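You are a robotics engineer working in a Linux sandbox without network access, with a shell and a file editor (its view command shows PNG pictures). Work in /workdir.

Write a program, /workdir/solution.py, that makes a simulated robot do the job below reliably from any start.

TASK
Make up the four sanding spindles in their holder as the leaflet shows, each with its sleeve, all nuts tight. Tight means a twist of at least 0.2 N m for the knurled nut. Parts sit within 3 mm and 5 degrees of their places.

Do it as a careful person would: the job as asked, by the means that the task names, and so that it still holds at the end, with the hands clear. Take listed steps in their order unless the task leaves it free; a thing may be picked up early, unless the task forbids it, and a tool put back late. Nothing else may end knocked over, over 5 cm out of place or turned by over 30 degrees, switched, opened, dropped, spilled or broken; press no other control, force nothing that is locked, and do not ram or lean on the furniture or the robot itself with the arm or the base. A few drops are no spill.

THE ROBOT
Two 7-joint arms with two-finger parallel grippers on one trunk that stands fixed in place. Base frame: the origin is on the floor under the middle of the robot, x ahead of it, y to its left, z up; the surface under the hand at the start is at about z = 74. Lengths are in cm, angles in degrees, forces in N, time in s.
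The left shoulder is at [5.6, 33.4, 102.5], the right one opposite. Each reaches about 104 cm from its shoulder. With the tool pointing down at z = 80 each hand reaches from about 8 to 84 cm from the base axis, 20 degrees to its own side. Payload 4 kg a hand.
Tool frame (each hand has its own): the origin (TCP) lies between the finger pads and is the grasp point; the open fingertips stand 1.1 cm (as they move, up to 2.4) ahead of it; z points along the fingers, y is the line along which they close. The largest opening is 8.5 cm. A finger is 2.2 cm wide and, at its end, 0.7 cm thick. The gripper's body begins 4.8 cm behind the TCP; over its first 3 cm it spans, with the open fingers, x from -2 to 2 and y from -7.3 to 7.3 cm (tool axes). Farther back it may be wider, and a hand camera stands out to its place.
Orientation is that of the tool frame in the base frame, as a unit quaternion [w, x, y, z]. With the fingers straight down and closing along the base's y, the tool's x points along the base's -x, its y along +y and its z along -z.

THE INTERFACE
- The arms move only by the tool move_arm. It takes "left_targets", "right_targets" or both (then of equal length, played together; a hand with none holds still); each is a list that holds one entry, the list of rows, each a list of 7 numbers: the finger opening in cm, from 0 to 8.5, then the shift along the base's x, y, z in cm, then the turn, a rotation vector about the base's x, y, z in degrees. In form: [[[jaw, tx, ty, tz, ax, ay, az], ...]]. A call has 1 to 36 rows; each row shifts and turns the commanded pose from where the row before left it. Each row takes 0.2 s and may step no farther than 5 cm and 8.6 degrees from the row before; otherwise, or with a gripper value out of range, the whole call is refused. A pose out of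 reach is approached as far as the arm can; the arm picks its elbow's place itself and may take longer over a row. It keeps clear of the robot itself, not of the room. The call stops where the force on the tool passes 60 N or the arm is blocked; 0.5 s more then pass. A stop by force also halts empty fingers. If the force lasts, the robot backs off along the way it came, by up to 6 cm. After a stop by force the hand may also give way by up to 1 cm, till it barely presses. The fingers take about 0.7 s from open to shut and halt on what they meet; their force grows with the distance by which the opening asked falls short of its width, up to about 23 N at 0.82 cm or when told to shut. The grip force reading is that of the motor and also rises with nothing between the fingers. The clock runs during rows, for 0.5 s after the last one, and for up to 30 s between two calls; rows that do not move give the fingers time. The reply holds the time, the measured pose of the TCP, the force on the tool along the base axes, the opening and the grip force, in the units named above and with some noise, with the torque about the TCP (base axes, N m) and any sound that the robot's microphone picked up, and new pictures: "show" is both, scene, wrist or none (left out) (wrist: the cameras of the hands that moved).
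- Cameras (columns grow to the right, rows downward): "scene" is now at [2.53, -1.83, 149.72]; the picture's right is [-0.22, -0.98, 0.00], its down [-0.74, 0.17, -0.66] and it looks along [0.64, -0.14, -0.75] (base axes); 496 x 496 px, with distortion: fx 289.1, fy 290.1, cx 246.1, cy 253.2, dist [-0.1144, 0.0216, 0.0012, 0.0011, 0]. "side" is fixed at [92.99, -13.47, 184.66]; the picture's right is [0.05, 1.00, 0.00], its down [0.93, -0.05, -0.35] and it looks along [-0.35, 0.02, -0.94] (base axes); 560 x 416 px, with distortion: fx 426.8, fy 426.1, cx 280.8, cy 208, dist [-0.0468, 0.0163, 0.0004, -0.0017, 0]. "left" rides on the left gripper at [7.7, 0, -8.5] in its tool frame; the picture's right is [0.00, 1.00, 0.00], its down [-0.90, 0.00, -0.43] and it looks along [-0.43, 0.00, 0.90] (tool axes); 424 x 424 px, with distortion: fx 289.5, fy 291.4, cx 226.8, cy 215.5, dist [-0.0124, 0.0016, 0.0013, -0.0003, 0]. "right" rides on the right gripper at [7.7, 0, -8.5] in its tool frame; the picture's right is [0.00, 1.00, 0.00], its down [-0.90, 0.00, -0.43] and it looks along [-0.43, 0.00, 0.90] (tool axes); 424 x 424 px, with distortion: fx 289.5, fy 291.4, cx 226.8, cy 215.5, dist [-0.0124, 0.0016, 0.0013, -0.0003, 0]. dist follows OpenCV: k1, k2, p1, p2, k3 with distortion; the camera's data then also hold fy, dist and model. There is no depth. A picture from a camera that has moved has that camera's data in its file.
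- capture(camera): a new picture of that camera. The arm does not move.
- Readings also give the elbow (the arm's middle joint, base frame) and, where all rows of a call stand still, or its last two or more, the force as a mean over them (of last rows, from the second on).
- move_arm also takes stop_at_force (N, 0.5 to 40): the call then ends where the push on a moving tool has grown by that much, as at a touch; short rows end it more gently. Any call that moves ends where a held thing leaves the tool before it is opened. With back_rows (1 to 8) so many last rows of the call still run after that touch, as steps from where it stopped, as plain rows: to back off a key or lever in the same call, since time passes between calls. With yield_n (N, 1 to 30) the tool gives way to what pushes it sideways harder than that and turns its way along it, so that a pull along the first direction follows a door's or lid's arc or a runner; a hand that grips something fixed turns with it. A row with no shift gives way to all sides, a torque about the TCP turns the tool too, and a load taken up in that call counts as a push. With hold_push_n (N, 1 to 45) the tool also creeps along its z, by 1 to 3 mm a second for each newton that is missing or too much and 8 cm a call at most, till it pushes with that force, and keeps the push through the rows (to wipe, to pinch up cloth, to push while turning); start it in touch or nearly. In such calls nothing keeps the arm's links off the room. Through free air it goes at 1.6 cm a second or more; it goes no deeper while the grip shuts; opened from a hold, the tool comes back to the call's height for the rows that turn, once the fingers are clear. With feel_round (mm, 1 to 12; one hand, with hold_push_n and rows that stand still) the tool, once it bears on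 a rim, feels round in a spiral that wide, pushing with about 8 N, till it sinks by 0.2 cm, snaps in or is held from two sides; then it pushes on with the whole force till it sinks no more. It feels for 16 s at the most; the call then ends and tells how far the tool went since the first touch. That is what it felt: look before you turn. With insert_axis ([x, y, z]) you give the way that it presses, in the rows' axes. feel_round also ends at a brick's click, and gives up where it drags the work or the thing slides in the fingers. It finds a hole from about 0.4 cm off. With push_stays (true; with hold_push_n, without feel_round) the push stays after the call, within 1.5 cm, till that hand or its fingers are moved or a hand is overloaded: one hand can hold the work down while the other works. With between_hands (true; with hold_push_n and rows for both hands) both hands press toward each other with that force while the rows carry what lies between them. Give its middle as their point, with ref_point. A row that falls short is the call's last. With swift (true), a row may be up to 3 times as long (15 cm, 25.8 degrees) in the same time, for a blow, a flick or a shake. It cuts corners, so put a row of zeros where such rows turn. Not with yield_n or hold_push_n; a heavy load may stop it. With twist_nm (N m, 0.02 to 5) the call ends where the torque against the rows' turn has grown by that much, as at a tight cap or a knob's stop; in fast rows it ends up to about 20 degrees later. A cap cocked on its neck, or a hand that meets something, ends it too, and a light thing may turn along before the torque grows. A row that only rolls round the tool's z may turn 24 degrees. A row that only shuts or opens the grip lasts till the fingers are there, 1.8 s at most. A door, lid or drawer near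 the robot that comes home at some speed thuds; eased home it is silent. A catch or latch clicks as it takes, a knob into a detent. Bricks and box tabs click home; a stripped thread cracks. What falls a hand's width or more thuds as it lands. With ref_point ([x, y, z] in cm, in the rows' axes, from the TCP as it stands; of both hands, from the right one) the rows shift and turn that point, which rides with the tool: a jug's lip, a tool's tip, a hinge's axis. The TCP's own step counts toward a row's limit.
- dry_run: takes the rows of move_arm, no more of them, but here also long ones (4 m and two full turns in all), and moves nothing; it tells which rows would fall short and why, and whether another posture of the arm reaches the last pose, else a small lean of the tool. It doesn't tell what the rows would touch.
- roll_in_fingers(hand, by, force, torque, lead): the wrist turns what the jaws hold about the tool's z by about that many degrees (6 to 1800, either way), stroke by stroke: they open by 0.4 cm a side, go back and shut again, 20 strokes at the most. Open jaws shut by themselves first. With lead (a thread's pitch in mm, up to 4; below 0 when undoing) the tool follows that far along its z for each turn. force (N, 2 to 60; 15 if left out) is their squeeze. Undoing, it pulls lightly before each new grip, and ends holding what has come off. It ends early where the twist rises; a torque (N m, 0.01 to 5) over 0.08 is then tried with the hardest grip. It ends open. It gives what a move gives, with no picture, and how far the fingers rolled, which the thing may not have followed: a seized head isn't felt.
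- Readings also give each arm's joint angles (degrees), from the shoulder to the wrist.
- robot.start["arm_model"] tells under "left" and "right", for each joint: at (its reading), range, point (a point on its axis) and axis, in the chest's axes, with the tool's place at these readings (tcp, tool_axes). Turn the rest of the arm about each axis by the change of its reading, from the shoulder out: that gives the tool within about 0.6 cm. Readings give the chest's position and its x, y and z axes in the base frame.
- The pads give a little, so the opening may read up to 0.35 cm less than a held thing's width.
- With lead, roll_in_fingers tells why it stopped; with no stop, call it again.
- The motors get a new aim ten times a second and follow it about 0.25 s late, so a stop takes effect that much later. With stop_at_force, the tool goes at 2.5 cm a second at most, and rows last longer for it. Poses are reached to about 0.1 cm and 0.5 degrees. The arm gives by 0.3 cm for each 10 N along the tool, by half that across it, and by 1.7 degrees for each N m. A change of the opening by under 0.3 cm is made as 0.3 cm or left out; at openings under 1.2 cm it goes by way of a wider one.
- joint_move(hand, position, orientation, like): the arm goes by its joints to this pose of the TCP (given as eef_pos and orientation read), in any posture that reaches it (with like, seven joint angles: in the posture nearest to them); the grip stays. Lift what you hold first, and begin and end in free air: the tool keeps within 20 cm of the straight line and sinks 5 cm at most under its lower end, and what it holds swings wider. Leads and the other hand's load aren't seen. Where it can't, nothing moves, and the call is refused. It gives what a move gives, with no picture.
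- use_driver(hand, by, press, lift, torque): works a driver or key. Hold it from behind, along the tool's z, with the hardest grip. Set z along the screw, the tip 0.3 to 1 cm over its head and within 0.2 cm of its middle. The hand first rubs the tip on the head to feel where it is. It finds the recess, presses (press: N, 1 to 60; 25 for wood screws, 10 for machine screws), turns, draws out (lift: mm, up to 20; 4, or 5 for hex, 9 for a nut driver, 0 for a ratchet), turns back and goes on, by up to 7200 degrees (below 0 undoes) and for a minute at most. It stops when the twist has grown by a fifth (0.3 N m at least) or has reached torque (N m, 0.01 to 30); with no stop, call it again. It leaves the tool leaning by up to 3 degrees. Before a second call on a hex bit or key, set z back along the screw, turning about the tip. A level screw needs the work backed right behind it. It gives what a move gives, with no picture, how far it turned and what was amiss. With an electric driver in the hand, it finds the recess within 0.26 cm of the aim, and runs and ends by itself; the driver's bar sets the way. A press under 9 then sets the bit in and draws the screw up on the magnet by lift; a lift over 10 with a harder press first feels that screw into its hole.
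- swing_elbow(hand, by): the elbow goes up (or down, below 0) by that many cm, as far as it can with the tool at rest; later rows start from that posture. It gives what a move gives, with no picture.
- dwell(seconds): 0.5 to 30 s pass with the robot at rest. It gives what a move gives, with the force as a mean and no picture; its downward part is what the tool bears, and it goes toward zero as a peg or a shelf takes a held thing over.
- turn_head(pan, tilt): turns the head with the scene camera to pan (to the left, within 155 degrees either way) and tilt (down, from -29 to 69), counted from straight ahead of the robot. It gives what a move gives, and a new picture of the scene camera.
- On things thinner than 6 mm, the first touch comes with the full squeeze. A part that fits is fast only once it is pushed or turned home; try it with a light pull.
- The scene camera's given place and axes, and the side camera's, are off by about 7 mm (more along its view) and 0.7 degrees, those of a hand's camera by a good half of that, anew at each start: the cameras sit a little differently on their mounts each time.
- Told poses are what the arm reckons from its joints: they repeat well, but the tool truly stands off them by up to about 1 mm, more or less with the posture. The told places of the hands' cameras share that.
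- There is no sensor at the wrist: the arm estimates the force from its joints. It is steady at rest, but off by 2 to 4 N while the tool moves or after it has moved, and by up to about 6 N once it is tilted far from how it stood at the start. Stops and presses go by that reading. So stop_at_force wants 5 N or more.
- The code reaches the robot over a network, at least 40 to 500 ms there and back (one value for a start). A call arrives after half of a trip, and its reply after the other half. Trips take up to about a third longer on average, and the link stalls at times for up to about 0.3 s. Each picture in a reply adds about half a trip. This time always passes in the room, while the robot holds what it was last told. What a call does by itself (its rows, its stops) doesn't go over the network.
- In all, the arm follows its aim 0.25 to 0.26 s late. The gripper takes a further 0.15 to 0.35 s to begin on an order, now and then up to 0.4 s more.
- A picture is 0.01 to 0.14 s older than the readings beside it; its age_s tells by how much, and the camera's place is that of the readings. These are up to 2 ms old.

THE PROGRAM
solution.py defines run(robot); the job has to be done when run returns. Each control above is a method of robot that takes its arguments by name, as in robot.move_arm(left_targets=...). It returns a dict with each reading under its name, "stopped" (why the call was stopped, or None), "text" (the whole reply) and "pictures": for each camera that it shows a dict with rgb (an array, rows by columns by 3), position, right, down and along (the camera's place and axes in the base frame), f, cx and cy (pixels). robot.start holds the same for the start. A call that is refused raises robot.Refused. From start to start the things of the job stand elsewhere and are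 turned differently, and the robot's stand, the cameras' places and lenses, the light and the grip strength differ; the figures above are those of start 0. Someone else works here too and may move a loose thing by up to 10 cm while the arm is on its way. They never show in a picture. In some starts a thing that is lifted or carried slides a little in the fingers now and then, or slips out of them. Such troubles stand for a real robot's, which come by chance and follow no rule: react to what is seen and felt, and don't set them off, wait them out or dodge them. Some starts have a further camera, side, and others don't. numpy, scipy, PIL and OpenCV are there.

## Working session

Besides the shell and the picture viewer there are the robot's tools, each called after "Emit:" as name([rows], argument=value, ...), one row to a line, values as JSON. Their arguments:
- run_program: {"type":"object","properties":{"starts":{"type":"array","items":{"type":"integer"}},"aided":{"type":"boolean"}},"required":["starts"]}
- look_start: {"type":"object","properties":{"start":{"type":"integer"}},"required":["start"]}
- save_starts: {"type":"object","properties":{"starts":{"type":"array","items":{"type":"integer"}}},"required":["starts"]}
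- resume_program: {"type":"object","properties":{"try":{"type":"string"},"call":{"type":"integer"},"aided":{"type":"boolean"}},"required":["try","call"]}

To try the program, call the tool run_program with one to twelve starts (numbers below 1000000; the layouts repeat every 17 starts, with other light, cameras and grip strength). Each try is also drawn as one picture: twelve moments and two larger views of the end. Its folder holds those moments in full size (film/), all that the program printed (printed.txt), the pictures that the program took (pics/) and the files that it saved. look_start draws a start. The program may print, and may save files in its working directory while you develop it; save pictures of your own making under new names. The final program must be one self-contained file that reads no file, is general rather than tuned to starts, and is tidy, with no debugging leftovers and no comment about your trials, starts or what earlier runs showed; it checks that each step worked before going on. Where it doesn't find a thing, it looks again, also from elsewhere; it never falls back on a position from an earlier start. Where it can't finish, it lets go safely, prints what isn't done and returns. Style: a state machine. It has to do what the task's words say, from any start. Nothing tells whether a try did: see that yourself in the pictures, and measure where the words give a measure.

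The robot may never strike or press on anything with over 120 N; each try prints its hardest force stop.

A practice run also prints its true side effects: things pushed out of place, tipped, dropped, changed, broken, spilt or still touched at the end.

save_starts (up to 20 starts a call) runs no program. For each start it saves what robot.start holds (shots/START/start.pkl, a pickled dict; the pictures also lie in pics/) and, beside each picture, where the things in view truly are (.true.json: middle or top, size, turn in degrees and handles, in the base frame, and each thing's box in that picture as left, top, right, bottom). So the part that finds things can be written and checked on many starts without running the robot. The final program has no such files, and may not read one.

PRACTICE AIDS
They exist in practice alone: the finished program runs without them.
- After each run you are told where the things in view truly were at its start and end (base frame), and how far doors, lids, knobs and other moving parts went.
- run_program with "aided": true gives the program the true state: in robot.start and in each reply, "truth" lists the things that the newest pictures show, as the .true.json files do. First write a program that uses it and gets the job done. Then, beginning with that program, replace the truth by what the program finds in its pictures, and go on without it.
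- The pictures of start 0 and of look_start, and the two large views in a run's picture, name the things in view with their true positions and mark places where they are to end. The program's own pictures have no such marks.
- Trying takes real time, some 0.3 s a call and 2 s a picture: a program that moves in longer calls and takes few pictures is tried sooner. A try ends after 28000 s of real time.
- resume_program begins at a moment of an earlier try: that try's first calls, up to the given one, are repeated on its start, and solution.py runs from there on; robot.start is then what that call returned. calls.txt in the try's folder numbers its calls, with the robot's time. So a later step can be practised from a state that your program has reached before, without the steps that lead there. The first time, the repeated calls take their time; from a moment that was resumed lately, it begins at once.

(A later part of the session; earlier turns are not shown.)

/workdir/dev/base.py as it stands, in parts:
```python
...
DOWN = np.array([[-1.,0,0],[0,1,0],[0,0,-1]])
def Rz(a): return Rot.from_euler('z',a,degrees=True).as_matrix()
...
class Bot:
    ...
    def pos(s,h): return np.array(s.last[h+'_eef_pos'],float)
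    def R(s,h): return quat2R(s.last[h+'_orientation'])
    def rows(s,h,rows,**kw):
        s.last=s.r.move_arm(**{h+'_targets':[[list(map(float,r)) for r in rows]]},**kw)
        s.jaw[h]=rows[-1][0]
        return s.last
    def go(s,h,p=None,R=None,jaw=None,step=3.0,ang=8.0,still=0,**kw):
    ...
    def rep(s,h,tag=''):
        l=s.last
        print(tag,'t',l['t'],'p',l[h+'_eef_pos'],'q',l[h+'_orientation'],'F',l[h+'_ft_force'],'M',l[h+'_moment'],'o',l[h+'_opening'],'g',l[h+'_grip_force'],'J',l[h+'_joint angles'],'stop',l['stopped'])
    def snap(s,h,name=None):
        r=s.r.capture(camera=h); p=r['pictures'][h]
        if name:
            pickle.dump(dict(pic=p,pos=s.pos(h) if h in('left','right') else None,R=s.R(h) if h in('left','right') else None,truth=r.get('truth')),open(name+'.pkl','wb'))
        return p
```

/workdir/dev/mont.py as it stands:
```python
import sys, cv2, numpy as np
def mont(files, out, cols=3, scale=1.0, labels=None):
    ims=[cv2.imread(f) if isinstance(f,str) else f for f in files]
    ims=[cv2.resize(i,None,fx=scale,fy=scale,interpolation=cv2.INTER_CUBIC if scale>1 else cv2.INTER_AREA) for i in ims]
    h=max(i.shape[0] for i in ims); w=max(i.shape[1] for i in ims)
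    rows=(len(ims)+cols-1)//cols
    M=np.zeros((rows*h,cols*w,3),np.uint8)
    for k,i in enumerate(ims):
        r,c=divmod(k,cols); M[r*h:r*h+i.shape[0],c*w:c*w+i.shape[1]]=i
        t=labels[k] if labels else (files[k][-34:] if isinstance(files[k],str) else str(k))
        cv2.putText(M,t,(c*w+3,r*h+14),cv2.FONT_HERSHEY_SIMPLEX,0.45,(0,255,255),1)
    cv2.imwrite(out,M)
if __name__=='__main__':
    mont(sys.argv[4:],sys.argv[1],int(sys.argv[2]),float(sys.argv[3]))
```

View /workdir/dev/m.png

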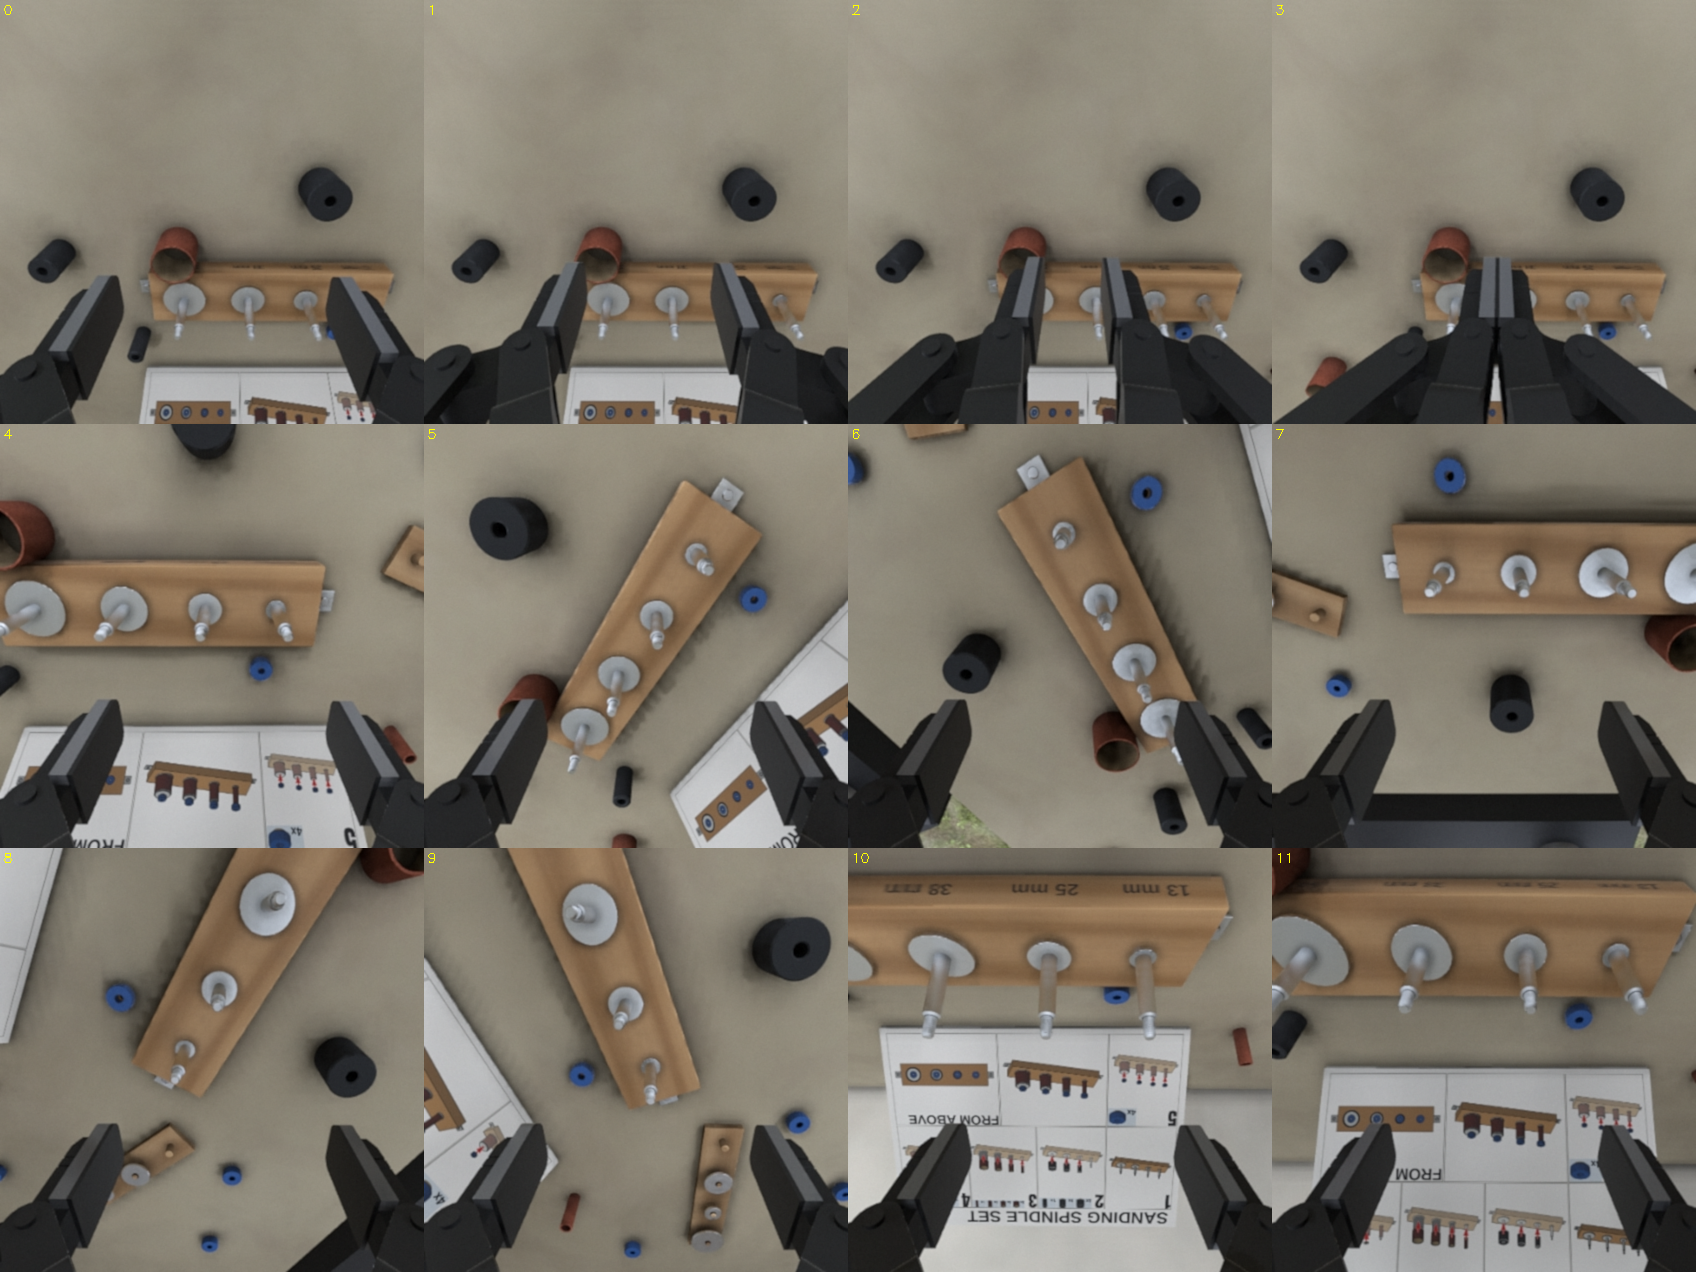

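```bash
cd /workdir; cat > dev/vis.py <<'EOF'
import numpy as np, cv2, pickle
from scipy.spatial.transform import Rotation as Rot
from scipy.optimize import least_squares
from scipy.ndimage import map_coordinates, gaussian_filter1d
class View:
    def __init__(s,pic,cal=None):
        s.rgb=pic['rgb'].astype(np.float32)
        s.told_p=np.array(pic['position'],float)
        A=np.column_stack([pic['right'],pic['down'],pic['along']]); u,_,vt=np.linalg.svd(A); s.told_R=u@vt
        s.K=np.array([[pic['f'],0,pic['cx']],[0,pic.get('fy',pic['f']),pic['cy']],[0,0,1]]); s.dist=np.array(pic['dist'],float)
        s.set(np.zeros(6) if cal is None else cal)
    def set(s,cal):
        s.p=s.told_p+s.told_R@cal[:3]; s.R=s.told_R@Rot.from_rotvec(np.radians(cal[3:])).as_matrix()
    def project(s,P):
        c=(np.asarray(P,float)-s.p)@s.R
        x,y=c[...,0]/c[...,2],c[...,1]/c[...,2]; r2=x*x+y*y; k1,k2,p1,p2,k3=s.dist
        g=1+r2*(k1+r2*(k2+r2*k3))
        xd=x*g+2*p1*x*y+p2*(r2+2*x*x); yd=y*g+p1*(r2+2*y*y)+2*p2*x*y
        return np.stack([s.K[0,0]*xd+s.K[0,2],s.K[1,1]*yd+s.K[1,2]],-1)
    def rays(s,uv):
        n=cv2.undistortPoints(np.asarray(uv,float).reshape(-1,1,2),s.K,s.dist).reshape(-1,2)
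        return np.c_[n,np.ones(len(n))]@s.R.T
    def plane(s,uv,z):
        d=s.rays(uv); return s.p+d*((z-s.p[2])/d[:,2])[:,None]
def ring(c,r,n=72):
    a=np.arange(n)*2*np.pi/n
    return np.array(c)+r*np.c_[np.cos(a),np.sin(a),0*a]
def edges(img,uv,nrm,w,minstep):
    t=np.arange(-w-2,w+2.01,0.25)
    pts=uv[:,None]+t[None,:,None]*nrm[:,None]
    ok=(pts.min((1,2))>0)&(pts.max((1,2))<img.shape[0]-1)
    prof=map_coordinates(img,[pts[...,1],pts[...,0]],order=1,mode='nearest')
    g=gaussian_filter1d(prof,3,axis=1,order=1,mode='nearest')*4
    k=g[:,8:-8].argmax(1)+8; i=np.arange(len(k))
    a,b,c=g[i,k-2],g[i,k],g[i,k+2]
    off=t[k]+0.5*np.clip(0.5*(a-c)/np.minimum(a-2*b+c,-1e-6),-1,1)
    ok&=(b>minstep)&(k>8)&(k<len(t)-9)
    return uv+off[:,None]*nrm,ok,b
def ring_edges(v,img,c,r,w,minstep,n=72):
    uv=v.project(ring(c,r,n)); tg=np.roll(uv,-1,0)-np.roll(uv,1,0)
    nrm=np.c_[tg[:,1],-tg[:,0]]; nrm/=np.linalg.norm(nrm,axis=1)[:,None]
    if ((uv-uv.mean(0))*nrm).sum()<0: nrm=-nrm
    e,ok,b=edges(img,uv,nrm,w,minstep)
    return e[ok],b[ok]
EOF
cat > dev/t1.py <<'EOF'
from vis import *
from mont import mont
D='/workdir/runs/003_start9/'
V=[View(pickle.load(open(D+f'c{i:02d}.pkl','rb'))['pic']) for i in range(19)]
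# rough triangulation by hand
def tri(obs):
    A=np.zeros((3,3));b=np.zeros(3)
    for v,uv in obs:
        d=v.rays([uv])[0]; d/=np.linalg.norm(d); M=np.eye(3)-np.outer(d,d); A+=M;b+=M@v.p
    return np.linalg.solve(A,b)
f1=tri([(V[0],(275,186)),(V[2],(274,132)),(V[4],(215,109)),(V[6],(172,150)),(V[13],(295,110))])
f2=tri([(V[0],(205,186)),(V[2],(232,192)),(V[4],(252,176)),(V[6],(247,148)),(V[13],(200,109))])
f3=tri([(V[0],(124,185)),(V[2],(195,250)),(V[4],(286,238)),(V[6],(332,149)),(V[13],(93,107))])
f4=tri([(V[0],(35,183)),(V[2],(160,302)),(V[4],(315,295))])
print(f1,f2,f3,f4)
F=np.array([f1,f2,f3,f4]); F[:,2]=F[:,2].mean(); rad=np.array([1,1.7,2.3,2.9]); cal=np.zeros(6)
for it,w in enumerate([10,7,5,3,2,2]):
    E=[]
    for v in V:
        v.set(cal); img=v.rgb[...,0]-v.rgb[...,2]
        for k in range(4):
            e,b=ring_edges(v,img,F[k],rad[k],w,6)
            if len(e)>20: E.append((v,k,e))
    def res(x):
        out=[]
        for v in V: v.set(x[:6])
        for v,k,e in E:
            P=v.plane(e,x[18]); out.append(np.linalg.norm(P[:,:2]-x[6+2*k:8+2*k],axis=1)-x[14+k])
        return np.concatenate(out)
    x=least_squares(res,np.r_[cal,F[:,:2].ravel(),rad,F[0,2]],loss='cauchy',f_scale=0.03 if it>1 else 0.1).x
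    cal=x[:6];F[:,:2]=x[6:14].reshape(4,2);rad=x[14:18];F[:,2]=x[18]
    r=res(x); print(it,cal.round(3),rad.round(3),x[18].round(3),np.median(abs(r)).round(4),len(r))
print(F.round(3),np.linalg.norm(np.diff(F,axis=0),axis=1))
for v,k,e in E:
    P=v.plane(e,x[18]); c=least_squares(lambda c:np.linalg.norm(P[:,:2]-c,axis=1)-rad[k],F[k,:2],loss='cauchy',f_scale=0.03).x
    print((V.index(v),k,*(10*(c-F[k,:2])).round(2).tolist()),end=' ')
pickle.dump((cal,F,rad),open('/workdir/dev/cal9.pkl','wb'))
ims=[]
for i in [13,14]:
    v=V[i]; S=4; im=cv2.resize(v.rgb[...,::-1].astype(np.uint8),None,fx=S,fy=S,interpolation=cv2.INTER_CUBIC)
    for k in range(4):
        for dz,r in [(0,rad[k]),(0,.635),(4.9,.635),(6.8,.4),(6.0,.4)]:
            for p in v.project(ring(F[k]+[0,0,dz],r,36)): cv2.circle(im,tuple(np.int32((p+.5)*S-.5)),1,(0,255,0),-1)
    ims.append(im[250:950,100:1500])
mont(ims,'/workdir/dev/m.png',1,1)
EOF
cd dev; python3 t1.py
```

```text
[ 57.7934291  -16.96863786  77.81069033] [ 57.76788881 -23.90054662  77.63398029] [ 57.69988513 -31.83788782  77.47432771] [ 57.47395336 -40.05270476  78.04123551]
0 [ 0.172 -0.492  0.09  -0.324 -0.054 -0.485] [1.026 1.682 2.33  2.928] 77.092 0.0216 4363
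1 [ 0.175 -0.484  0.093 -0.311 -0.06  -0.486] [1.026 1.682 2.33  2.927] 77.095 0.0216 4312
2 [ 0.165 -0.464  0.08  -0.289 -0.046 -0.474] [1.025 1.681 2.331 2.929] 77.106 0.0209 4274
3 [ 0.165 -0.464  0.08  -0.289 -0.045 -0.473] [1.025 1.681 2.331 2.928] 77.106 0.0206 4237
4 [ 0.165 -0.463  0.08  -0.288 -0.045 -0.473] [1.025 1.681 2.331 2.929] 77.107 0.0204 4224
5 [ 0.165 -0.463  0.08  -0.288 -0.045 -0.473] [1.025 1.681 2.331 2.929] 77.107 0.0204 4224
[[ 57.834 -16.819  77.107]
 [ 57.843 -23.814  77.107]
 [ 57.861 -31.798  77.107]
 [ 57.872 -40.581  77.107]] [6.99470087 7.9843475  8.78280455]
(0, 0, 0.05, 0.28) (0, 1, -0.1, 0.1) (0, 2, -0.09, 0.19) (0, 3, -0.02, -0.09) (1, 0, -0.19, 0.3) (1, 1, -0.28, 0.15) (1, 2, -0.31, 0.16) (1, 3, -0.15, 0.19) (2, 0, 0.08, 0.28) (2, 1, 0.02, 0.52) (2, 2, 0.11, 0.34) (2, 3, -0.05, 0.14) (3, 0, -0.05, 0.07) (3, 1, -0.07, 0.05) (3, 2, -0.09, -0.01) (3, 3, -0.13, 0.01) (4, 0, 0.22, -0.03) (4, 1, 0.4, 0.01) (4, 2, 0.27, 0.2) (4, 3, 0.2, 0.26) (5, 0, -0.04, 0.02) (5, 1, 0.21, -0.19) (5, 2, 0.15, -0.2) (5, 3, 0.07, 0.04) (6, 0, -0.56, -0.14) (6, 1, -0.27, -0.22) (6, 2, -0.22, -0.14) (6, 3, 0.01, 0.0) (7, 0, -0.26, 0.28) (7, 1, -0.13, 0.13) (7, 2, -0.09, 0.04) (7, 3, -0.06, 0.06) (8, 0, -0.16, -0.02) (8, 1, -0.1, -0.17) (8, 2, -0.16, -0.08) (9, 0, 0.03, 0.16) (9, 1, 0.24, 0.08) (9, 2, 0.19, 0.09) (9, 3, 0.11, 0.1) (10, 0, -0.23, -0.18) (10, 1, -0.21, -0.02) (10, 2, -0.29, 0.06) (11, 0, 0.46, 0.1) (11, 1, 0.27, 0.15) (11, 2, 0.28, 0.12) (11, 3, 0.26, 0.13) (12, 0, 0.1, -0.45) (12, 1, -0.21, -0.38) (12, 2, -0.17, -0.8) (13, 0, -0.17, -0.53) (13, 1, -0.5, -0.43) (13, 2, -0.45, -0.53) (13, 3, -0.9, -0.65) (14, 0, 0.27, -0.32) (14, 1, -0.05, -0.3) (14, 2, 0.02, -0.25) (14, 3, -0.25, -0.19) (15, 1, 0.39, -0.14) (15, 2, 0.21, -0.37) (15, 3, -0.09, -0.42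) (16, 0, 0.08, -0.07) (16, 1, -0.14, 0.21) (16, 2, -0.29, -0.08) (17, 0, 0.46, 0.1) (17, 1, 0.17, 0.12) (17, 2, 0.16, 0.1) (17, 3, -0.04, -0.06) (18, 1, 0.35, 0.41) (18, 2, 0.19, -0.02) (18, 3, 0.26, 0.04) 
```

View /workdir/dev/m.png

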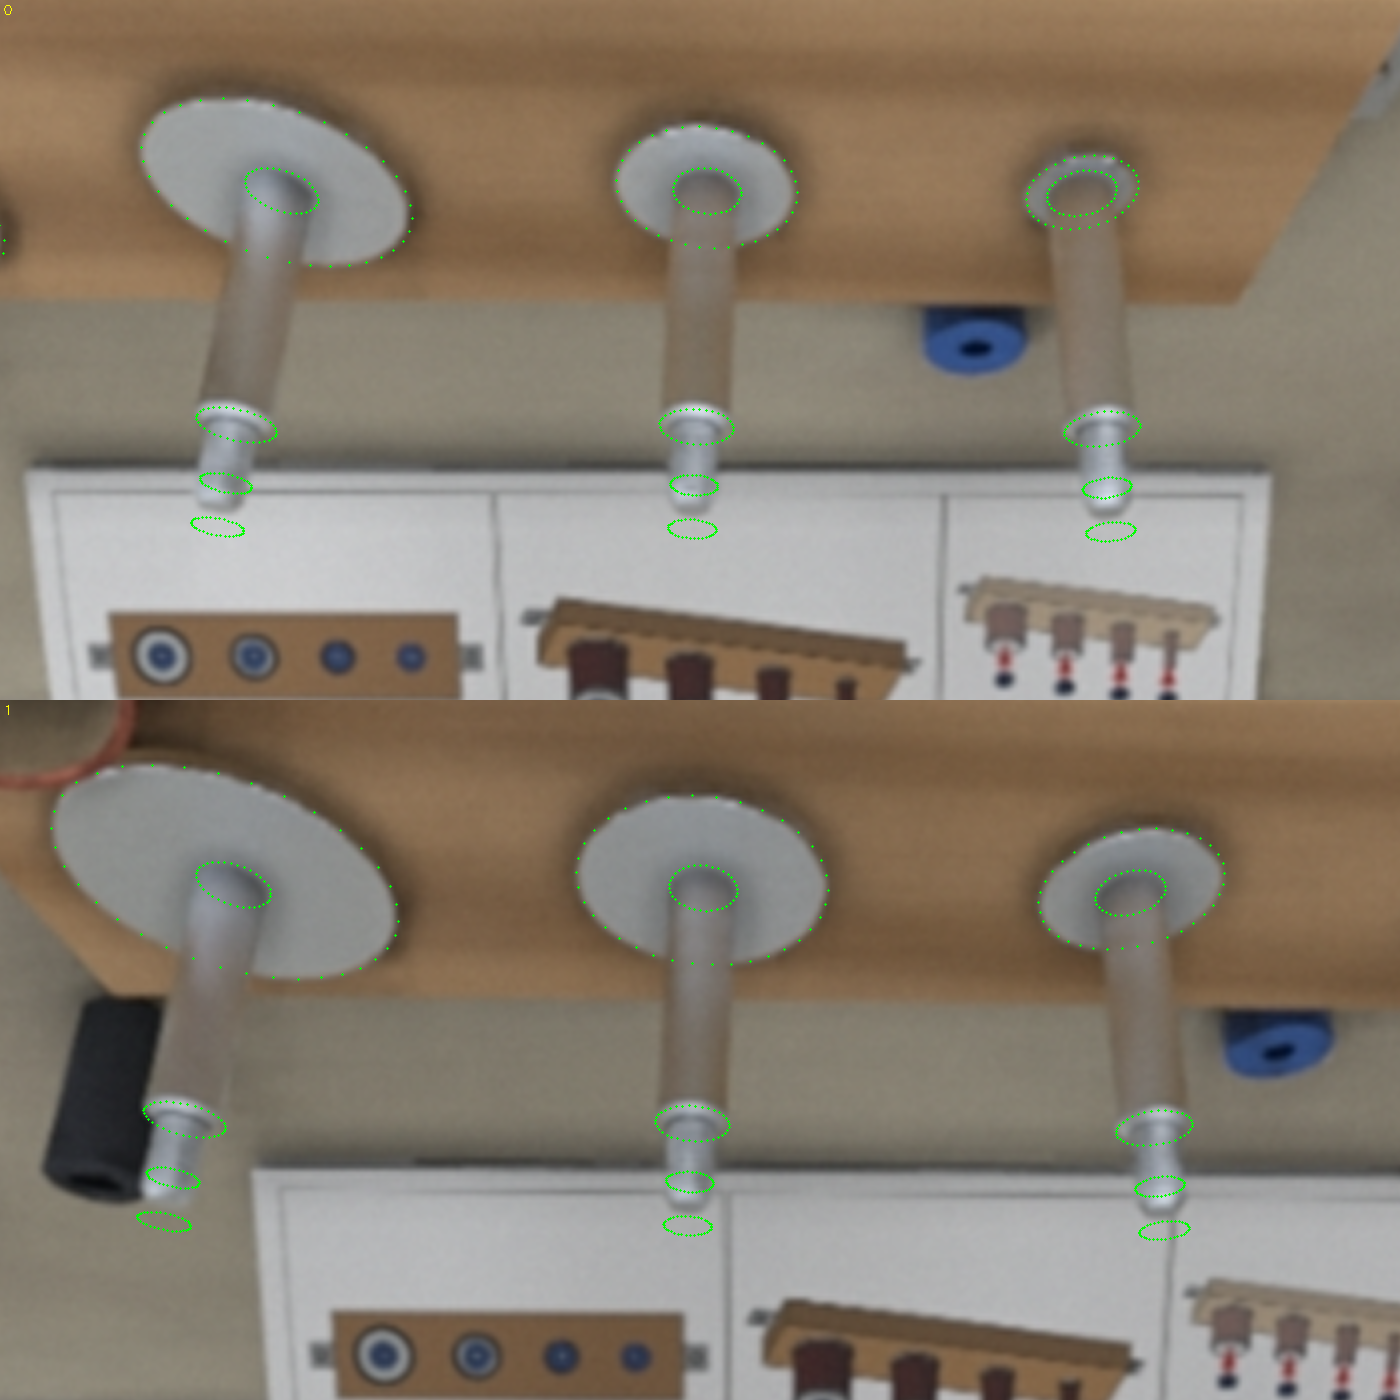

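```bash
cd /workdir; cat >> dev/base.py <<'EOF'
    def fine(s,h,p,R=None,tol=0.04,n=4):
        for k in range(n):
            e=np.array(p)-s.pos(h); rv=Rot.from_matrix((s.R(h) if R is None else R)@s.R(h).T).as_rotvec(degrees=True)
            if np.linalg.norm(e)<tol and np.linalg.norm(rv)<0.5: break
            s.rows(h,[[s.jaw[h],*e,*rv]])
    def grip(s,h,j): return s.rows(h,[[j,0,0,0,0,0,0]])
    def extra(s):
        print('   ',[l for l in s.last['text'].split('\n') if not l.startswith(('left_','right_','chest','head','t:'))])
    def tr(s,h,name):
        r=s.r.capture(camera=h)
        print('    truth',[(t['centre'],t['tilt'],t['yaw']) for t in r.get('truth',[]) if t['name']==name])
def ahead(w): return 1.1+math.sqrt(5.72**2-(w/2-0.57)**2)-4.38
EOF
cat > dev/e3.py <<'EOF'
F=np.array([[57.834,-16.819],[57.843,-23.814],[57.861,-31.798],[57.872,-40.581]])
def run(robot):
    b=Bot(robot)
    b.go('left',[35,30,105])
    h='right'
    def pick(p,w,ztip,R,name,op=None):
        b.go(h,[*p,94],R,jaw=op or min(8.5,w+2))
        z=ztip+ahead(w)
        b.go(h,[*p,z+5],R); b.fine(h,[*p,z+5],R); b.snap(h,name+'_above')
        b.go(h,[*p,z],R,step=1.5); b.fine(h,[*p,z],R); b.rep(h,'down')
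        b.grip(h,0); b.rep(h,'grip'); b.extra(); b.snap(h,name+'_grip')
        b.go(h,[*p,94],R); b.rep(h,'up'); b.snap(h,name+'_up'); b.tr(h,name)
        return z
    def put(p,zt,R,name,w,offs,z0):
        b.go(h,[*p,94],R)
        for off in offs:
            q=np.array(p)+off
            b.go(h,[*q,z0],R); b.fine(h,[*q,z0],R); b.rep(h,f'over {off}'); b.snap(h,name+'_over')
            b.go(h,[*q,zt-0.4],R,step=0.3,stop_at_force=10); b.rep(h,f'ins want {zt:.2f}'); b.extra(); b.tr(h,name)
        b.grip(h,min(8.5,w+1.5)); b.go(h,[*p,94],R); b.tr(h,name); b.snap(h,name+'_done')
    R=Rz(-90)@DOWN
    z=pick([42.3,-23.6],5.0,76.3,DOWN,'large rubber drum')
    put(F[3],z+3.2,R,'large rubber drum',5,[(0.35,0),(0.2,0),(0,0.1),(0,0)],z+10.2)
    z=pick([50.8,-41.6],5.5,76.3,DOWN,'large sanding sleeve')
    put(F[3],z+3.2,R,'large sanding sleeve',5.5,[(0.35,0),(0.2,0),(0,0.1),(0,0)],z+10.2)
    z=pick([59.8,13.7],4.9,76.05,DOWN,'large washer')
    put(F[3],z+6.0,R,'large washer',4.9,[(0.3,0),(0.2,0),(0,0.1),(0,0)],z+8.2)
    z=pick([43.5,-2.6],2.7,74.6,DOWN,'knurled nut')
    p=F[3]; R=Rz(-20)@DOWN
    b.go(h,[*p,94],R); b.go(h,[*p,z+10.3],R); b.fine(h,[*p,z+10.3],R); b.snap(h,'nut_over')
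    b.go(h,[*p,z+8],R,step=0.2,stop_at_force=6); b.rep(h,f'nut down; z0 {z:.2f}'); b.extra(); b.tr(h,'knurled nut')
    for k in range(4):
        b.last=robot.roll_in_fingers(hand=h,by=1080,torque=0.3,lead=1.25); b.rep(h,'roll'); b.extra(); b.tr(h,'knurled nut')
    b.grip(h,5); b.go(h,[*p,94],R); b.snap(h,'nut_done')
EOF
cat dev/base.py dev/e3.py > solution.py
```

```text
(no output)
```

Emit:
run_program(starts=[9], aided=true)

```text
start 9: the program ran to its end; ended at 197 s after 182 calls; force stops 0; side effects: none; picture: runs/004_start9/film.png
truly, at the start (base frame, cm): thin sanding sleeve middle [76.2, 0.6, 76.5], turned 128.0 degrees; small sanding sleeve middle [36.9, -67.8, 76.5], turned 74.0 degrees; small rubber drum middle [67.1, -48.3, 76.5], turned 144.0 degrees; small washer middle [57.4, 7.9, 76.3], turned -112.0 degrees; medium sanding sleeve middle [75.4, -63.5, 76.5], turned 162.0 degrees; medium rubber drum middle [51.9, -57.9, 76.5], turned -42.0 degrees; medium washer middle [55.3, 2.5, 76.3], turned -112.0 degrees; large sanding sleeve middle [50.8, -41.6, 76.5], turned 9.0 degrees; large rubber drum middle [42.3, -23.6, 76.5], turned 60.0 degrees; large washer middle [59.8, 13.7, 76.3], turned -112.0 degrees; knurled nut middle [72.0, 13.7, 74.7], turned 110.0 degrees; knurled nut middle [43.5, -2.6, 74.7], turned -115.0 degrees; knurled nut middle [65.9, -17.8, 74.7], turned 4.0 degrees; knurled nut middle [39.0, 11.8, 74.7], turned 111.0 degrees; washer stand middle [56.6, 5.8, 75.4], turned -112.0 degrees; leaflet middle [84.7, -27.5, 87.3], turned -90.0 degrees
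truly, at the end (base frame, cm): thin sanding sleeve middle [76.2, 0.6, 76.5], turned 128.0 degrees; small sanding sleeve middle [36.9, -67.8, 76.5], turned 74.0 degrees; small rubber drum middle [67.1, -48.3, 76.5], turned 144.0 degrees; small washer middle [57.4, 7.8, 76.3], turned -112.0 degrees; medium sanding sleeve middle [75.4, -63.5, 76.5], turned 162.0 degrees; medium rubber drum middle [51.9, -57.9, 76.5], turned -42.0 degrees; medium washer middle [55.3, 2.4, 76.3], turned -112.0 degrees; large sanding sleeve middle [65.4, -41.1, 77.5], turned -104.0 degrees; large rubber drum middle [57.8, -40.8, 79.7], turned -44.0 degrees; large washer middle [69.3, -41.6, 74.1], turned 8.0 degrees; knurled nut middle [72.0, 13.7, 74.7], turned 110.0 degrees; knurled nut middle [59.5, -40.3, 82.9], turned -114.0 degrees; knurled nut middle [65.9, -17.8, 74.7], turned 4.0 degrees; knurled nut middle [39.0, 11.8, 74.7], turned 111.0 degrees; leaflet middle [84.7, -27.5, 87.3], turned -90.0 degrees; washer stand middle [56.6, 5.8, 75.4], turned -112.0 degrees
far along as the tool got
nut down; z0 76.99 t 159.1 p [58.46, -40.83, 86.69] q [0.004, 0.174, 0.985, -0.001] F [0.8, -0.1, 1.5] M [0.34, 0.22, -0.13] o 2.68 g 33.6 J [-33.9, 48.5, -47.3, 83.3, 37.9, 64.4, 139.9] stop stopped in row 5 (right hand): the force on the tool changed by as much as was asked; the commanded pose now lies on the row's line, as far along as the tool got
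    ["right joints allow a turn about the tool's z of: [360.0, -50.0]", "stopped in row 5 (right hand): the force on the tool changed by as much as was asked; the commanded pose now lies on the row's line, as far along as the tool got"]
    truth [([72.0, 13.7, 74.7], 0, 110.0), ([58.5, -40.9, 84.6], 23, -129.0), ([65.9, -17.8, 74.7], 0, 4.0), ([39.0, 11.8, 74.7], 0, 111.0)]
roll t 184.7 p [58.53, -40.89, 86.42] q [0.003, 0.967, 0.255, 0.007] F [-0.2, 0.5, -0.9] M [-0.06, 0.07, 0.2] o 0.0 g 27.5 J [-16.0, 40.2, -12.4, 84.5, 9.7, 55.4, 30.6] stop the grip shut on nothing
    ['fingers rolled: 310.0', 'strokes: 2', 'stopped: the grip shut on nothing']
    truth [([72.0, 13.7, 74.7], 0, 110.0), ([59.5, -40.3, 82.9], 0, -114.0), ([65.9, -17.8, 74.7], 0, 4.0), ([39.0, 11.8, 74.7], 0, 111.0)]
roll t 186.8 p [58.53, -40.89, 86.42] q [0.003, 0.967, 0.255, 0.007] F [-0.1, 0.5, -0.8] M [-0.06, 0.08, 0.19] o 0.0 g 27.5 J [-16.0, 40.2, -12.4, 84.5, 9.7, 55.4, 30.6] stop the jaws are shut, and hold nothing
    ['fingers rolled: 0.0', 'strokes: 0', 'stopped: the jaws are shut, and hold nothing']
    truth [([72.0, 13.7, 74.7], 0, 110.0), ([59.5, -40.3, 82.9], 0, -114.0), ([65.9, -17.8, 74.7], 0, 4.0), ([39.0, 11.8, 74.7], 0, 111.0)]
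roll t 189.0 p [58.53, -40.89, 86.42] q [0.003, 0.967, 0.255, 0.007] F [-0.1, 0.4, -1.1] M [-0.05, 0.09, 0.19] o 0.0 g 27.1 J [-16.0, 40.2, -12.4, 84.5, 9.7, 55.4, 30.6] stop the jaws are shut, and hold nothing
    ['fingers rolled: 0.0', 'strokes: 0', 'stopped: the jaws are shut, and hold nothing']
    truth [([72.0, 13.7, 74.7], 0, 110.0), ([59.5, -40.3, 82.9], 0, -114.0), ([65.9, -17.8, 74.7], 0, 4.0), ([39.0, 11.8, 74.7], 0, 111.0)]
roll t 191.2 p [58.53, -40.89, 86.42] q [0.003, 0.967, 0.255, 0.007] F [-0.1, 0.4, -0.9] M [-0.05, 0.09, 0.2] o 0.0 g 27.4 J [-16.0, 40.2, -12.4, 84.5, 9.7, 55.4, 30.6] stop the jaws are shut, and hold nothing
    ['fingers rolled: 0.0', 'strokes: 0', 'stopped: the jaws are shut, and hold nothing']
    truth [([72.0, 13.7, 74.7], 0, 110.0), ([59.5, -40.3, 82.9], 0, -114.0), ([65.9, -17.8, 74.7], 0, 4.0), ([39.0, 11.8, 74.7], 0, 111.0)]
```

```bash
cd /workdir; sed -E 's/ J \[[^]]*\]//; s/ q \[[^]]*\]//; s/.right joints allow[^]]*\].//' runs/004*/printed.txt | grep -v '^    \[\]' | cut -c1-420
```

```text
down t 12.9 p [42.31, -23.66, 78.4] F [-0.5, -0.2, -0.4] M [0.22, 0.12, -0.08] o 7.03 g 0.1 stop None
grip t 14.8 p [42.28, -23.63, 78.45] F [-0.7, -0.6, 2.2] M [0.25, 0.15, 0.01] o 4.75 g 33.5 stop None
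up t 16.6 p [42.32, -23.67, 93.94] F [0.1, -0.4, -1.3] M [0.29, 0.18, -0.16] o 4.75 g 33.3 stop None
    truth [([42.3, -23.7, 92.0], 0, 60.0)]
over (0.35, 0) t 20.8 p [58.21, -40.58, 88.57] F [-0.6, 0.1, -1.7] M [0.22, -0.09, 0.01] o 4.75 g 33.5 stop None
STOP stopped in row 5 (right hand): the force on the tool changed by as much as was asked; the commanded pose now lies on the row's line, as far along as the tool got
ins want 81.60 t 22.5 p [58.27, -40.61, 88.06] F [-0.3, -0.1, 0.2] M [0.23, 0.18, 0.08] o 4.75 g 33.2 stop stopped in row 5 (right hand): the force on the tool changed by as much as was asked; the commanded pose now lies on the row's line, as far along as the tool got
    [, "stopped in row 5 (right hand): the force on the tool changed by as much as was asked; the commanded pose now lies on the row's line, as far along as the tool got"]
    truth [([58.3, -40.6, 86.1], 0, -31.0)]
over (0.2, 0) t 24.4 p [58.09, -40.59, 88.59] F [-0.2, 0.6, -0.9] M [0.05, 0.0, 0.0] o 4.75 g 33.7 stop None
STOP stopped in row 6 (right hand): the force on the tool changed by as much as was asked; the commanded pose now lies on the row's line, as far along as the tool got
ins want 81.60 t 26.2 p [58.04, -40.68, 87.9] F [-0.1, 0.3, 0.2] M [0.09, 0.27, 0.02] o 4.75 g 33.4 stop stopped in row 6 (right hand): the force on the tool changed by as much as was asked; the commanded pose now lies on the row's line, as far along as the tool got
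    [, "stopped in row 6 (right hand): the force on the tool changed by as much as was asked; the commanded pose now lies on the row's line, as far along as the tool got"]
    truth [([58.0, -40.6, 86.0], 0, -30.0)]
over (0, 0.1) t 28.6 p [57.87, -40.47, 88.58] F [-0.4, -0.6, -1.3] M [0.29, 0.03, -0.01] o 4.75 g 33.0 stop None
STOP stopped in row 11 (right hand): the force on the tool changed by as much as was asked; the commanded pose now lies on the row's line, as far along as the tool got
ins want 81.60 t 31.4 p [57.9, -40.59, 86.34] F [-0.1, 0.1, -0.8] M [0.42, 0.13, 0.01] o 4.75 g 33.5 stop stopped in row 11 (right hand): the force on the tool changed by as much as was asked; the commanded pose now lies on the row's line, as far along as the tool got
    [, "stopped in row 11 (right hand): the force on the tool changed by as much as was asked; the commanded pose now lies on the row's line, as far along as the tool got"]
    truth [([57.9, -40.6, 84.4], 2, -31.0)]
over (0, 0) t 35.3 p [57.88, -40.59, 88.67] F [-0.2, 0.2, -1.0] M [0.11, 0.04, -0.03] o 4.75 g 33.2 stop None
STOP stopped in row 11 (right hand): the force on the tool changed by as much as was asked; the commanded pose now lies on the row's line, as far along as the tool got
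ins want 81.60 t 38.3 p [57.82, -40.66, 86.23] F [-0.6, 0.2, -0.5] M [0.05, 0.16, -0.06] o 4.92 g 33.9 stop stopped in row 11 (right hand): the force on the tool changed by as much as was asked; the commanded pose now lies on the row's line, as far along as the tool got
    [, "stopped in row 11 (right hand): the force on the tool changed by as much as was asked; the commanded pose now lies on the row's line, as far along as the tool got"]
    truth [([57.8, -40.7, 84.3], 2, -31.0)]
    truth [([57.8, -40.8, 79.7], 0, -42.0)]
down t 53.2 p [50.82, -41.54, 78.38] F [-0.2, 0.3, -0.8] M [0.11, 0.15, -0.02] o 7.56 g 0.0 stop None
grip t 55.1 p [50.82, -41.55, 78.44] F [-0.8, 0.3, 1.7] M [0.12, 0.14, -0.02] o 4.96 g 29.2 stop None
up t 57.4 p [50.85, -41.62, 93.96] F [-0.5, 0.5, -1.2] M [0.03, 0.14, -0.01] o 4.96 g 29.4 stop None
    truth [([50.9, -41.7, 92.0], 1, 9.0)]
over (0.35, 0) t 64.6 p [58.25, -40.5, 88.55] F [0.5, 0.2, -1.3] M [0.22, 0.27, -0.18] o 4.96 g 29.3 stop None
STOP stopped in row 10 (right hand): the force on the tool changed by as much as was asked; the commanded pose now lies on the row's line, as far along as the tool got
ins want 81.51 t 67.3 p [58.29, -40.56, 86.57] F [-0.5, 0.0, 2.8] M [0.14, 0.13, -0.02] o 4.96 g 28.7 stop stopped in row 10 (right hand): the force on the tool changed by as much as was asked; the commanded pose now lies on the row's line, as far along as the tool got
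    [, "stopped in row 10 (right hand): the force on the tool changed by as much as was asked; the commanded pose now lies on the row's line, as far along as the tool got"]
    truth [([58.3, -40.6, 84.7], 0, -81.0)]
over (0.2, 0) t 69.7 p [58.07, -40.62, 88.51] F [-0.1, 0.8, -1.3] M [-0.05, 0.2, 0.04] o 4.96 g 29.0 stop None
STOP stopped in row 10 (right hand): the force on the tool changed by as much as was asked; the commanded pose now lies on the row's line, as far along as the tool got
ins want 81.51 t 72.3 p [58.06, -40.6, 86.61] F [-1.4, -0.1, 0.6] M [0.02, -0.08, -0.01] o 4.96 g 28.5 stop stopped in row 10 (right hand): the force on the tool changed by as much as was asked; the commanded pose now lies on the row's line, as far along as the tool got
    [, "stopped in row 10 (right hand): the force on the tool changed by as much as was asked; the commanded pose now lies on the row's line, as far along as the tool got"]
    truth [([58.1, -40.7, 84.7], 1, -81.0)]
over (0, 0.1) t 73.2 p [57.84, -40.49, 88.52] F [-0.5, 0.6, -1.0] M [0.08, 0.04, 0.0] o 4.96 g 28.8 stop None
STOP stopped in row 10 (right hand): the force on the tool changed by as much as was asked; the commanded pose now lies on the row's line, as far along as the tool got
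ins want 81.51 t 75.8 p [57.87, -40.54, 86.59] F [-1.1, -0.5, 2.6] M [0.19, -0.06, 0.04] o 4.96 g 28.9 stop stopped in row 10 (right hand): the force on the tool changed by as much as was asked; the commanded pose now lies on the row's line, as far along as the tool got
    [, "stopped in row 10 (right hand): the force on the tool changed by as much as was asked; the commanded pose now lies on the row's line, as far along as the tool got"]
    truth [([57.9, -40.6, 84.6], 0, -81.0)]
over (0, 0) t 79.8 p [57.86, -40.56, 88.61] F [0.1, 0.0, -1.5] M [0.33, 0.19, 0.0] o 4.96 g 28.7 stop None
STOP stopped in row 10 (right hand): the force on the tool changed by as much as was asked; the commanded pose now lies on the row's line, as far along as the tool got
ins want 81.51 t 82.5 p [57.93, -40.59, 86.57] F [-0.5, 0.1, 1.1] M [0.14, 0.15, -0.03] o 4.96 g 29.0 stop stopped in row 10 (right hand): the force on the tool changed by as much as was asked; the commanded pose now lies on the row's line, as far along as the tool got
    [, "stopped in row 10 (right hand): the force on the tool changed by as much as was asked; the commanded pose now lies on the row's line, as far along as the tool got"]
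    truth [([57.9, -40.7, 84.6], 0, -81.0)]
    truth [([58.1, -40.4, 84.5], 7, -81.0)]
down t 99.2 p [59.84, 13.73, 78.17] F [-0.7, -0.3, 0.7] M [0.04, 0.1, -0.14] o 7.08 g 0.0 stop None
grip t 101.1 p [59.84, 13.73, 78.19] F [-0.7, -0.2, 0.7] M [0.03, 0.1, -0.13] o 4.84 g 33.5 stop None
up t 103.1 p [59.61, 13.54, 91.4] F [-0.4, 1.0, -1.4] M [0.01, -0.07, -0.09] o 4.84 g 34.0 stop None
    truth [([59.5, 13.5, 89.6], 0, -112.0)]
STOP stopped in row 3 (right hand): the held thing left the tool; the commanded pose is now the measured one
over (0.3, 0) t 113.0 p [58.47, -40.64, 86.75] F [-17.8, -0.1, 25.0] M [0.1, 0.91, 0.05] o 1.96 g 33.4 stop None
STOP stopped in row 5 (right hand): the force on the tool changed by as much as was asked; the commanded pose now lies on the row's line, as far along as the tool got
ins want 84.17 t 114.6 p [58.21, -40.63, 85.83] F [-3.3, 0.6, -1.1] M [0.01, 0.25, -0.24] o 1.84 g 34.1 stop stopped in row 5 (right hand): the force on the tool changed by as much as was asked; the commanded pose now lies on the row's line, as far along as the tool got
    [, "stopped in row 5 (right hand): the force on the tool changed by as much as was asked; the commanded pose now lies on the row's line, as far along as the tool got"]
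    truth [([59.0, -40.7, 85.0], 90, 89.0)]
over (0.2, 0) t 118.7 p [58.06, -40.59, 86.37] F [-0.1, -1.0, -1.3] M [0.31, -0.1, -0.04] o 1.84 g 34.1 stop None
STOP stopped in row 7 (right hand): the force on the tool changed by as much as was asked; the commanded pose now lies on the row's line, as far along as the tool got
ins want 84.17 t 120.8 p [58.14, -40.6, 85.41] F [-0.6, -0.2, 2.0] M [0.3, 0.23, -0.06] o 1.84 g 33.7 stop stopped in row 7 (right hand): the force on the tool changed by as much as was asked; the commanded pose now lies on the row's line, as far along as the tool got
    [, "stopped in row 7 (right hand): the force on the tool changed by as much as was asked; the commanded pose now lies on the row's line, as far along as the tool got"]
    truth [([58.9, -40.7, 84.5], 91, 87.0)]
over (0, 0.1) t 124.8 p [57.9, -40.5, 86.38] F [0.3, 0.0, -2.2] M [0.14, 0.04, -0.26] o 1.84 g 34.0 stop None
STOP stopped in row 7 (right hand): the force on the tool changed by as much as was asked; the commanded pose now lies on the row's line, as far along as the tool got
ins want 84.17 t 127.0 p [57.97, -40.44, 85.38] F [-1.2, -0.7, 2.9] M [0.13, 0.08, 0.03] o 1.84 g 34.0 stop stopped in row 7 (right hand): the force on the tool changed by as much as was asked; the commanded pose now lies on the row's line, as far along as the tool got
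    [, "stopped in row 7 (right hand): the force on the tool changed by as much as was asked; the commanded pose now lies on the row's line, as far along as the tool got"]
    truth [([58.7, -40.6, 84.5], 91, 87.0)]
over (0, 0) t 130.9 p [57.91, -40.5, 86.42] F [-0.7, 0.4, -0.8] M [0.17, 0.18, -0.09] o 1.84 g 33.6 stop None
STOP stopped in row 7 (right hand): the force on the tool changed by as much as was asked; the commanded pose now lies on the row's line, as far along as the tool got
ins want 84.17 t 133.0 p [57.93, -40.53, 85.43] F [-1.3, -0.5, -0.1] M [0.21, 0.1, 0.04] o 1.84 g 33.1 stop stopped in row 7 (right hand): the force on the tool changed by as much as was asked; the commanded pose now lies on the row's line, as far along as the tool got
    [, "stopped in row 7 (right hand): the force on the tool changed by as much as was asked; the commanded pose now lies on the row's line, as far along as the tool got"]
    truth [([58.7, -40.7, 84.6], 91, 86.0)]
    truth [([60.6, -40.6, 82.3], 176, 13.0)]
down t 146.2 p [43.47, -2.52, 76.95] F [0.9, 0.0, -0.4] M [0.12, 0.06, -0.07] o 4.75 g 0.1 stop None
grip t 147.6 p [43.48, -2.53, 76.96] F [1.0, 0.0, -0.2] M [0.11, 0.06, -0.07] o 2.68 g 34.0 stop None
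up t 149.6 p [43.48, -2.6, 94.1] F [0.3, 0.5, -1.4] M [0.2, 0.12, -0.1] o 2.68 g 33.5 stop None
    truth [([72.0, 13.7, 74.7], 0, 110.0), ([43.5, -2.6, 91.8], 0, -115.0), ([65.9, -17.8, 74.7], 0, 4.0), ([39.0, 11.8, 74.7], 0, 111.0)]
STOP stopped in row 5 (right hand): the force on the tool changed by as much as was asked; the commanded pose now lies on the row's line, as far along as the tool got
nut down; z0 76.99 t 159.1 p [58.46, -40.83, 86.69] F [0.8, -0.1, 1.5] M [0.34, 0.22, -0.13] o 2.68 g 33.6 stop stopped in row 5 (right hand): the force on the tool changed by as much as was asked; the commanded pose now lies on the row's line, as far along as the tool got
    [, "stopped in row 5 (right hand): the force on the tool changed by as much as was asked; the commanded pose now lies on the row's line, as far along as the tool got"]
    truth [([72.0, 13.7, 74.7], 0, 110.0), ([58.5, -40.9, 84.6], 23, -129.0), ([65.9, -17.8, 74.7], 0, 4.0), ([39.0, 11.8, 74.7], 0, 111.0)]
roll t 184.7 p [58.53, -40.89, 86.42] F [-0.2, 0.5, -0.9] M [-0.06, 0.07, 0.2] o 0.0 g 27.5 stop the grip shut on nothing
    ['fingers rolled: 310.0', 'strokes: 2', 'stopped: the grip shut on nothing']
    truth [([72.0, 13.7, 74.7], 0, 110.0), ([59.5, -40.3, 82.9], 0, -114.0), ([65.9, -17.8, 74.7], 0, 4.0), ([39.0, 11.8, 74.7], 0, 111.0)]
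roll t 186.8 p [58.53, -40.89, 86.42] F [-0.1, 0.5, -0.8] M [-0.06, 0.08, 0.19] o 0.0 g 27.5 stop the jaws are shut, and hold nothing
    ['fingers rolled: 0.0', 'strokes: 0', 'stopped: the jaws are shut, and hold nothing']
    truth [([72.0, 13.7, 74.7], 0, 110.0), ([59.5, -40.3, 82.9], 0, -114.0), ([65.9, -17.8, 74.7], 0, 4.0), ([39.0, 11.8, 74.7], 0, 111.0)]
roll t 189.0 p [58.53, -40.89, 86.42] F [-0.1, 0.4, -1.1] M [-0.05, 0.09, 0.19] o 0.0 g 27.1 stop the jaws are shut, and hold nothing
    ['fingers rolled: 0.0', 'strokes: 0', 'stopped: the jaws are shut, and hold nothing']
    truth [([72.0, 13.7, 74.7], 0, 110.0), ([59.5, -40.3, 82.9], 0, -114.0), ([65.9, -17.8, 74.7], 0, 4.0), ([39.0, 11.8, 74.7], 0, 111.0)]
roll t 191.2 p [58.53, -40.89, 86.42] F [-0.1, 0.4, -0.9] M [-0.05, 0.09, 0.2] o 0.0 g 27.4 stop the jaws are shut, and hold nothing
    ['fingers rolled: 0.0', 'strokes: 0', 'stopped: the jaws are shut, and hold nothing']
    truth [([72.0, 13.7, 74.7], 0, 110.0), ([59.5, -40.3, 82.9], 0, -114.0), ([65.9, -17.8, 74.7], 0, 4.0), ([39.0, 11.8, 74.7], 0, 111.0)]
```

```bash
cd /workdir/runs/004_start9; python3 - <<'EOF'
import sys,pickle,cv2,numpy as np
sys.path.insert(0,'/workdir/dev')
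from mont import mont
N=['large rubber drum_grip','large rubber drum_over','large rubber drum_done','large sanding sleeve_above','large sanding sleeve_up','large sanding sleeve_over','large sanding sleeve_done','large washer_grip','large washer_up','knurled nut_grip','knurled nut_up','nut_over']
ims=[pickle.load(open(f'{n}.pkl','rb'))['pic']['rgb'][:,:,::-1] for n in N]
mont(ims,'/workdir/dev/m.png',4,1,N)
EOF
```

```text
(no output)
```

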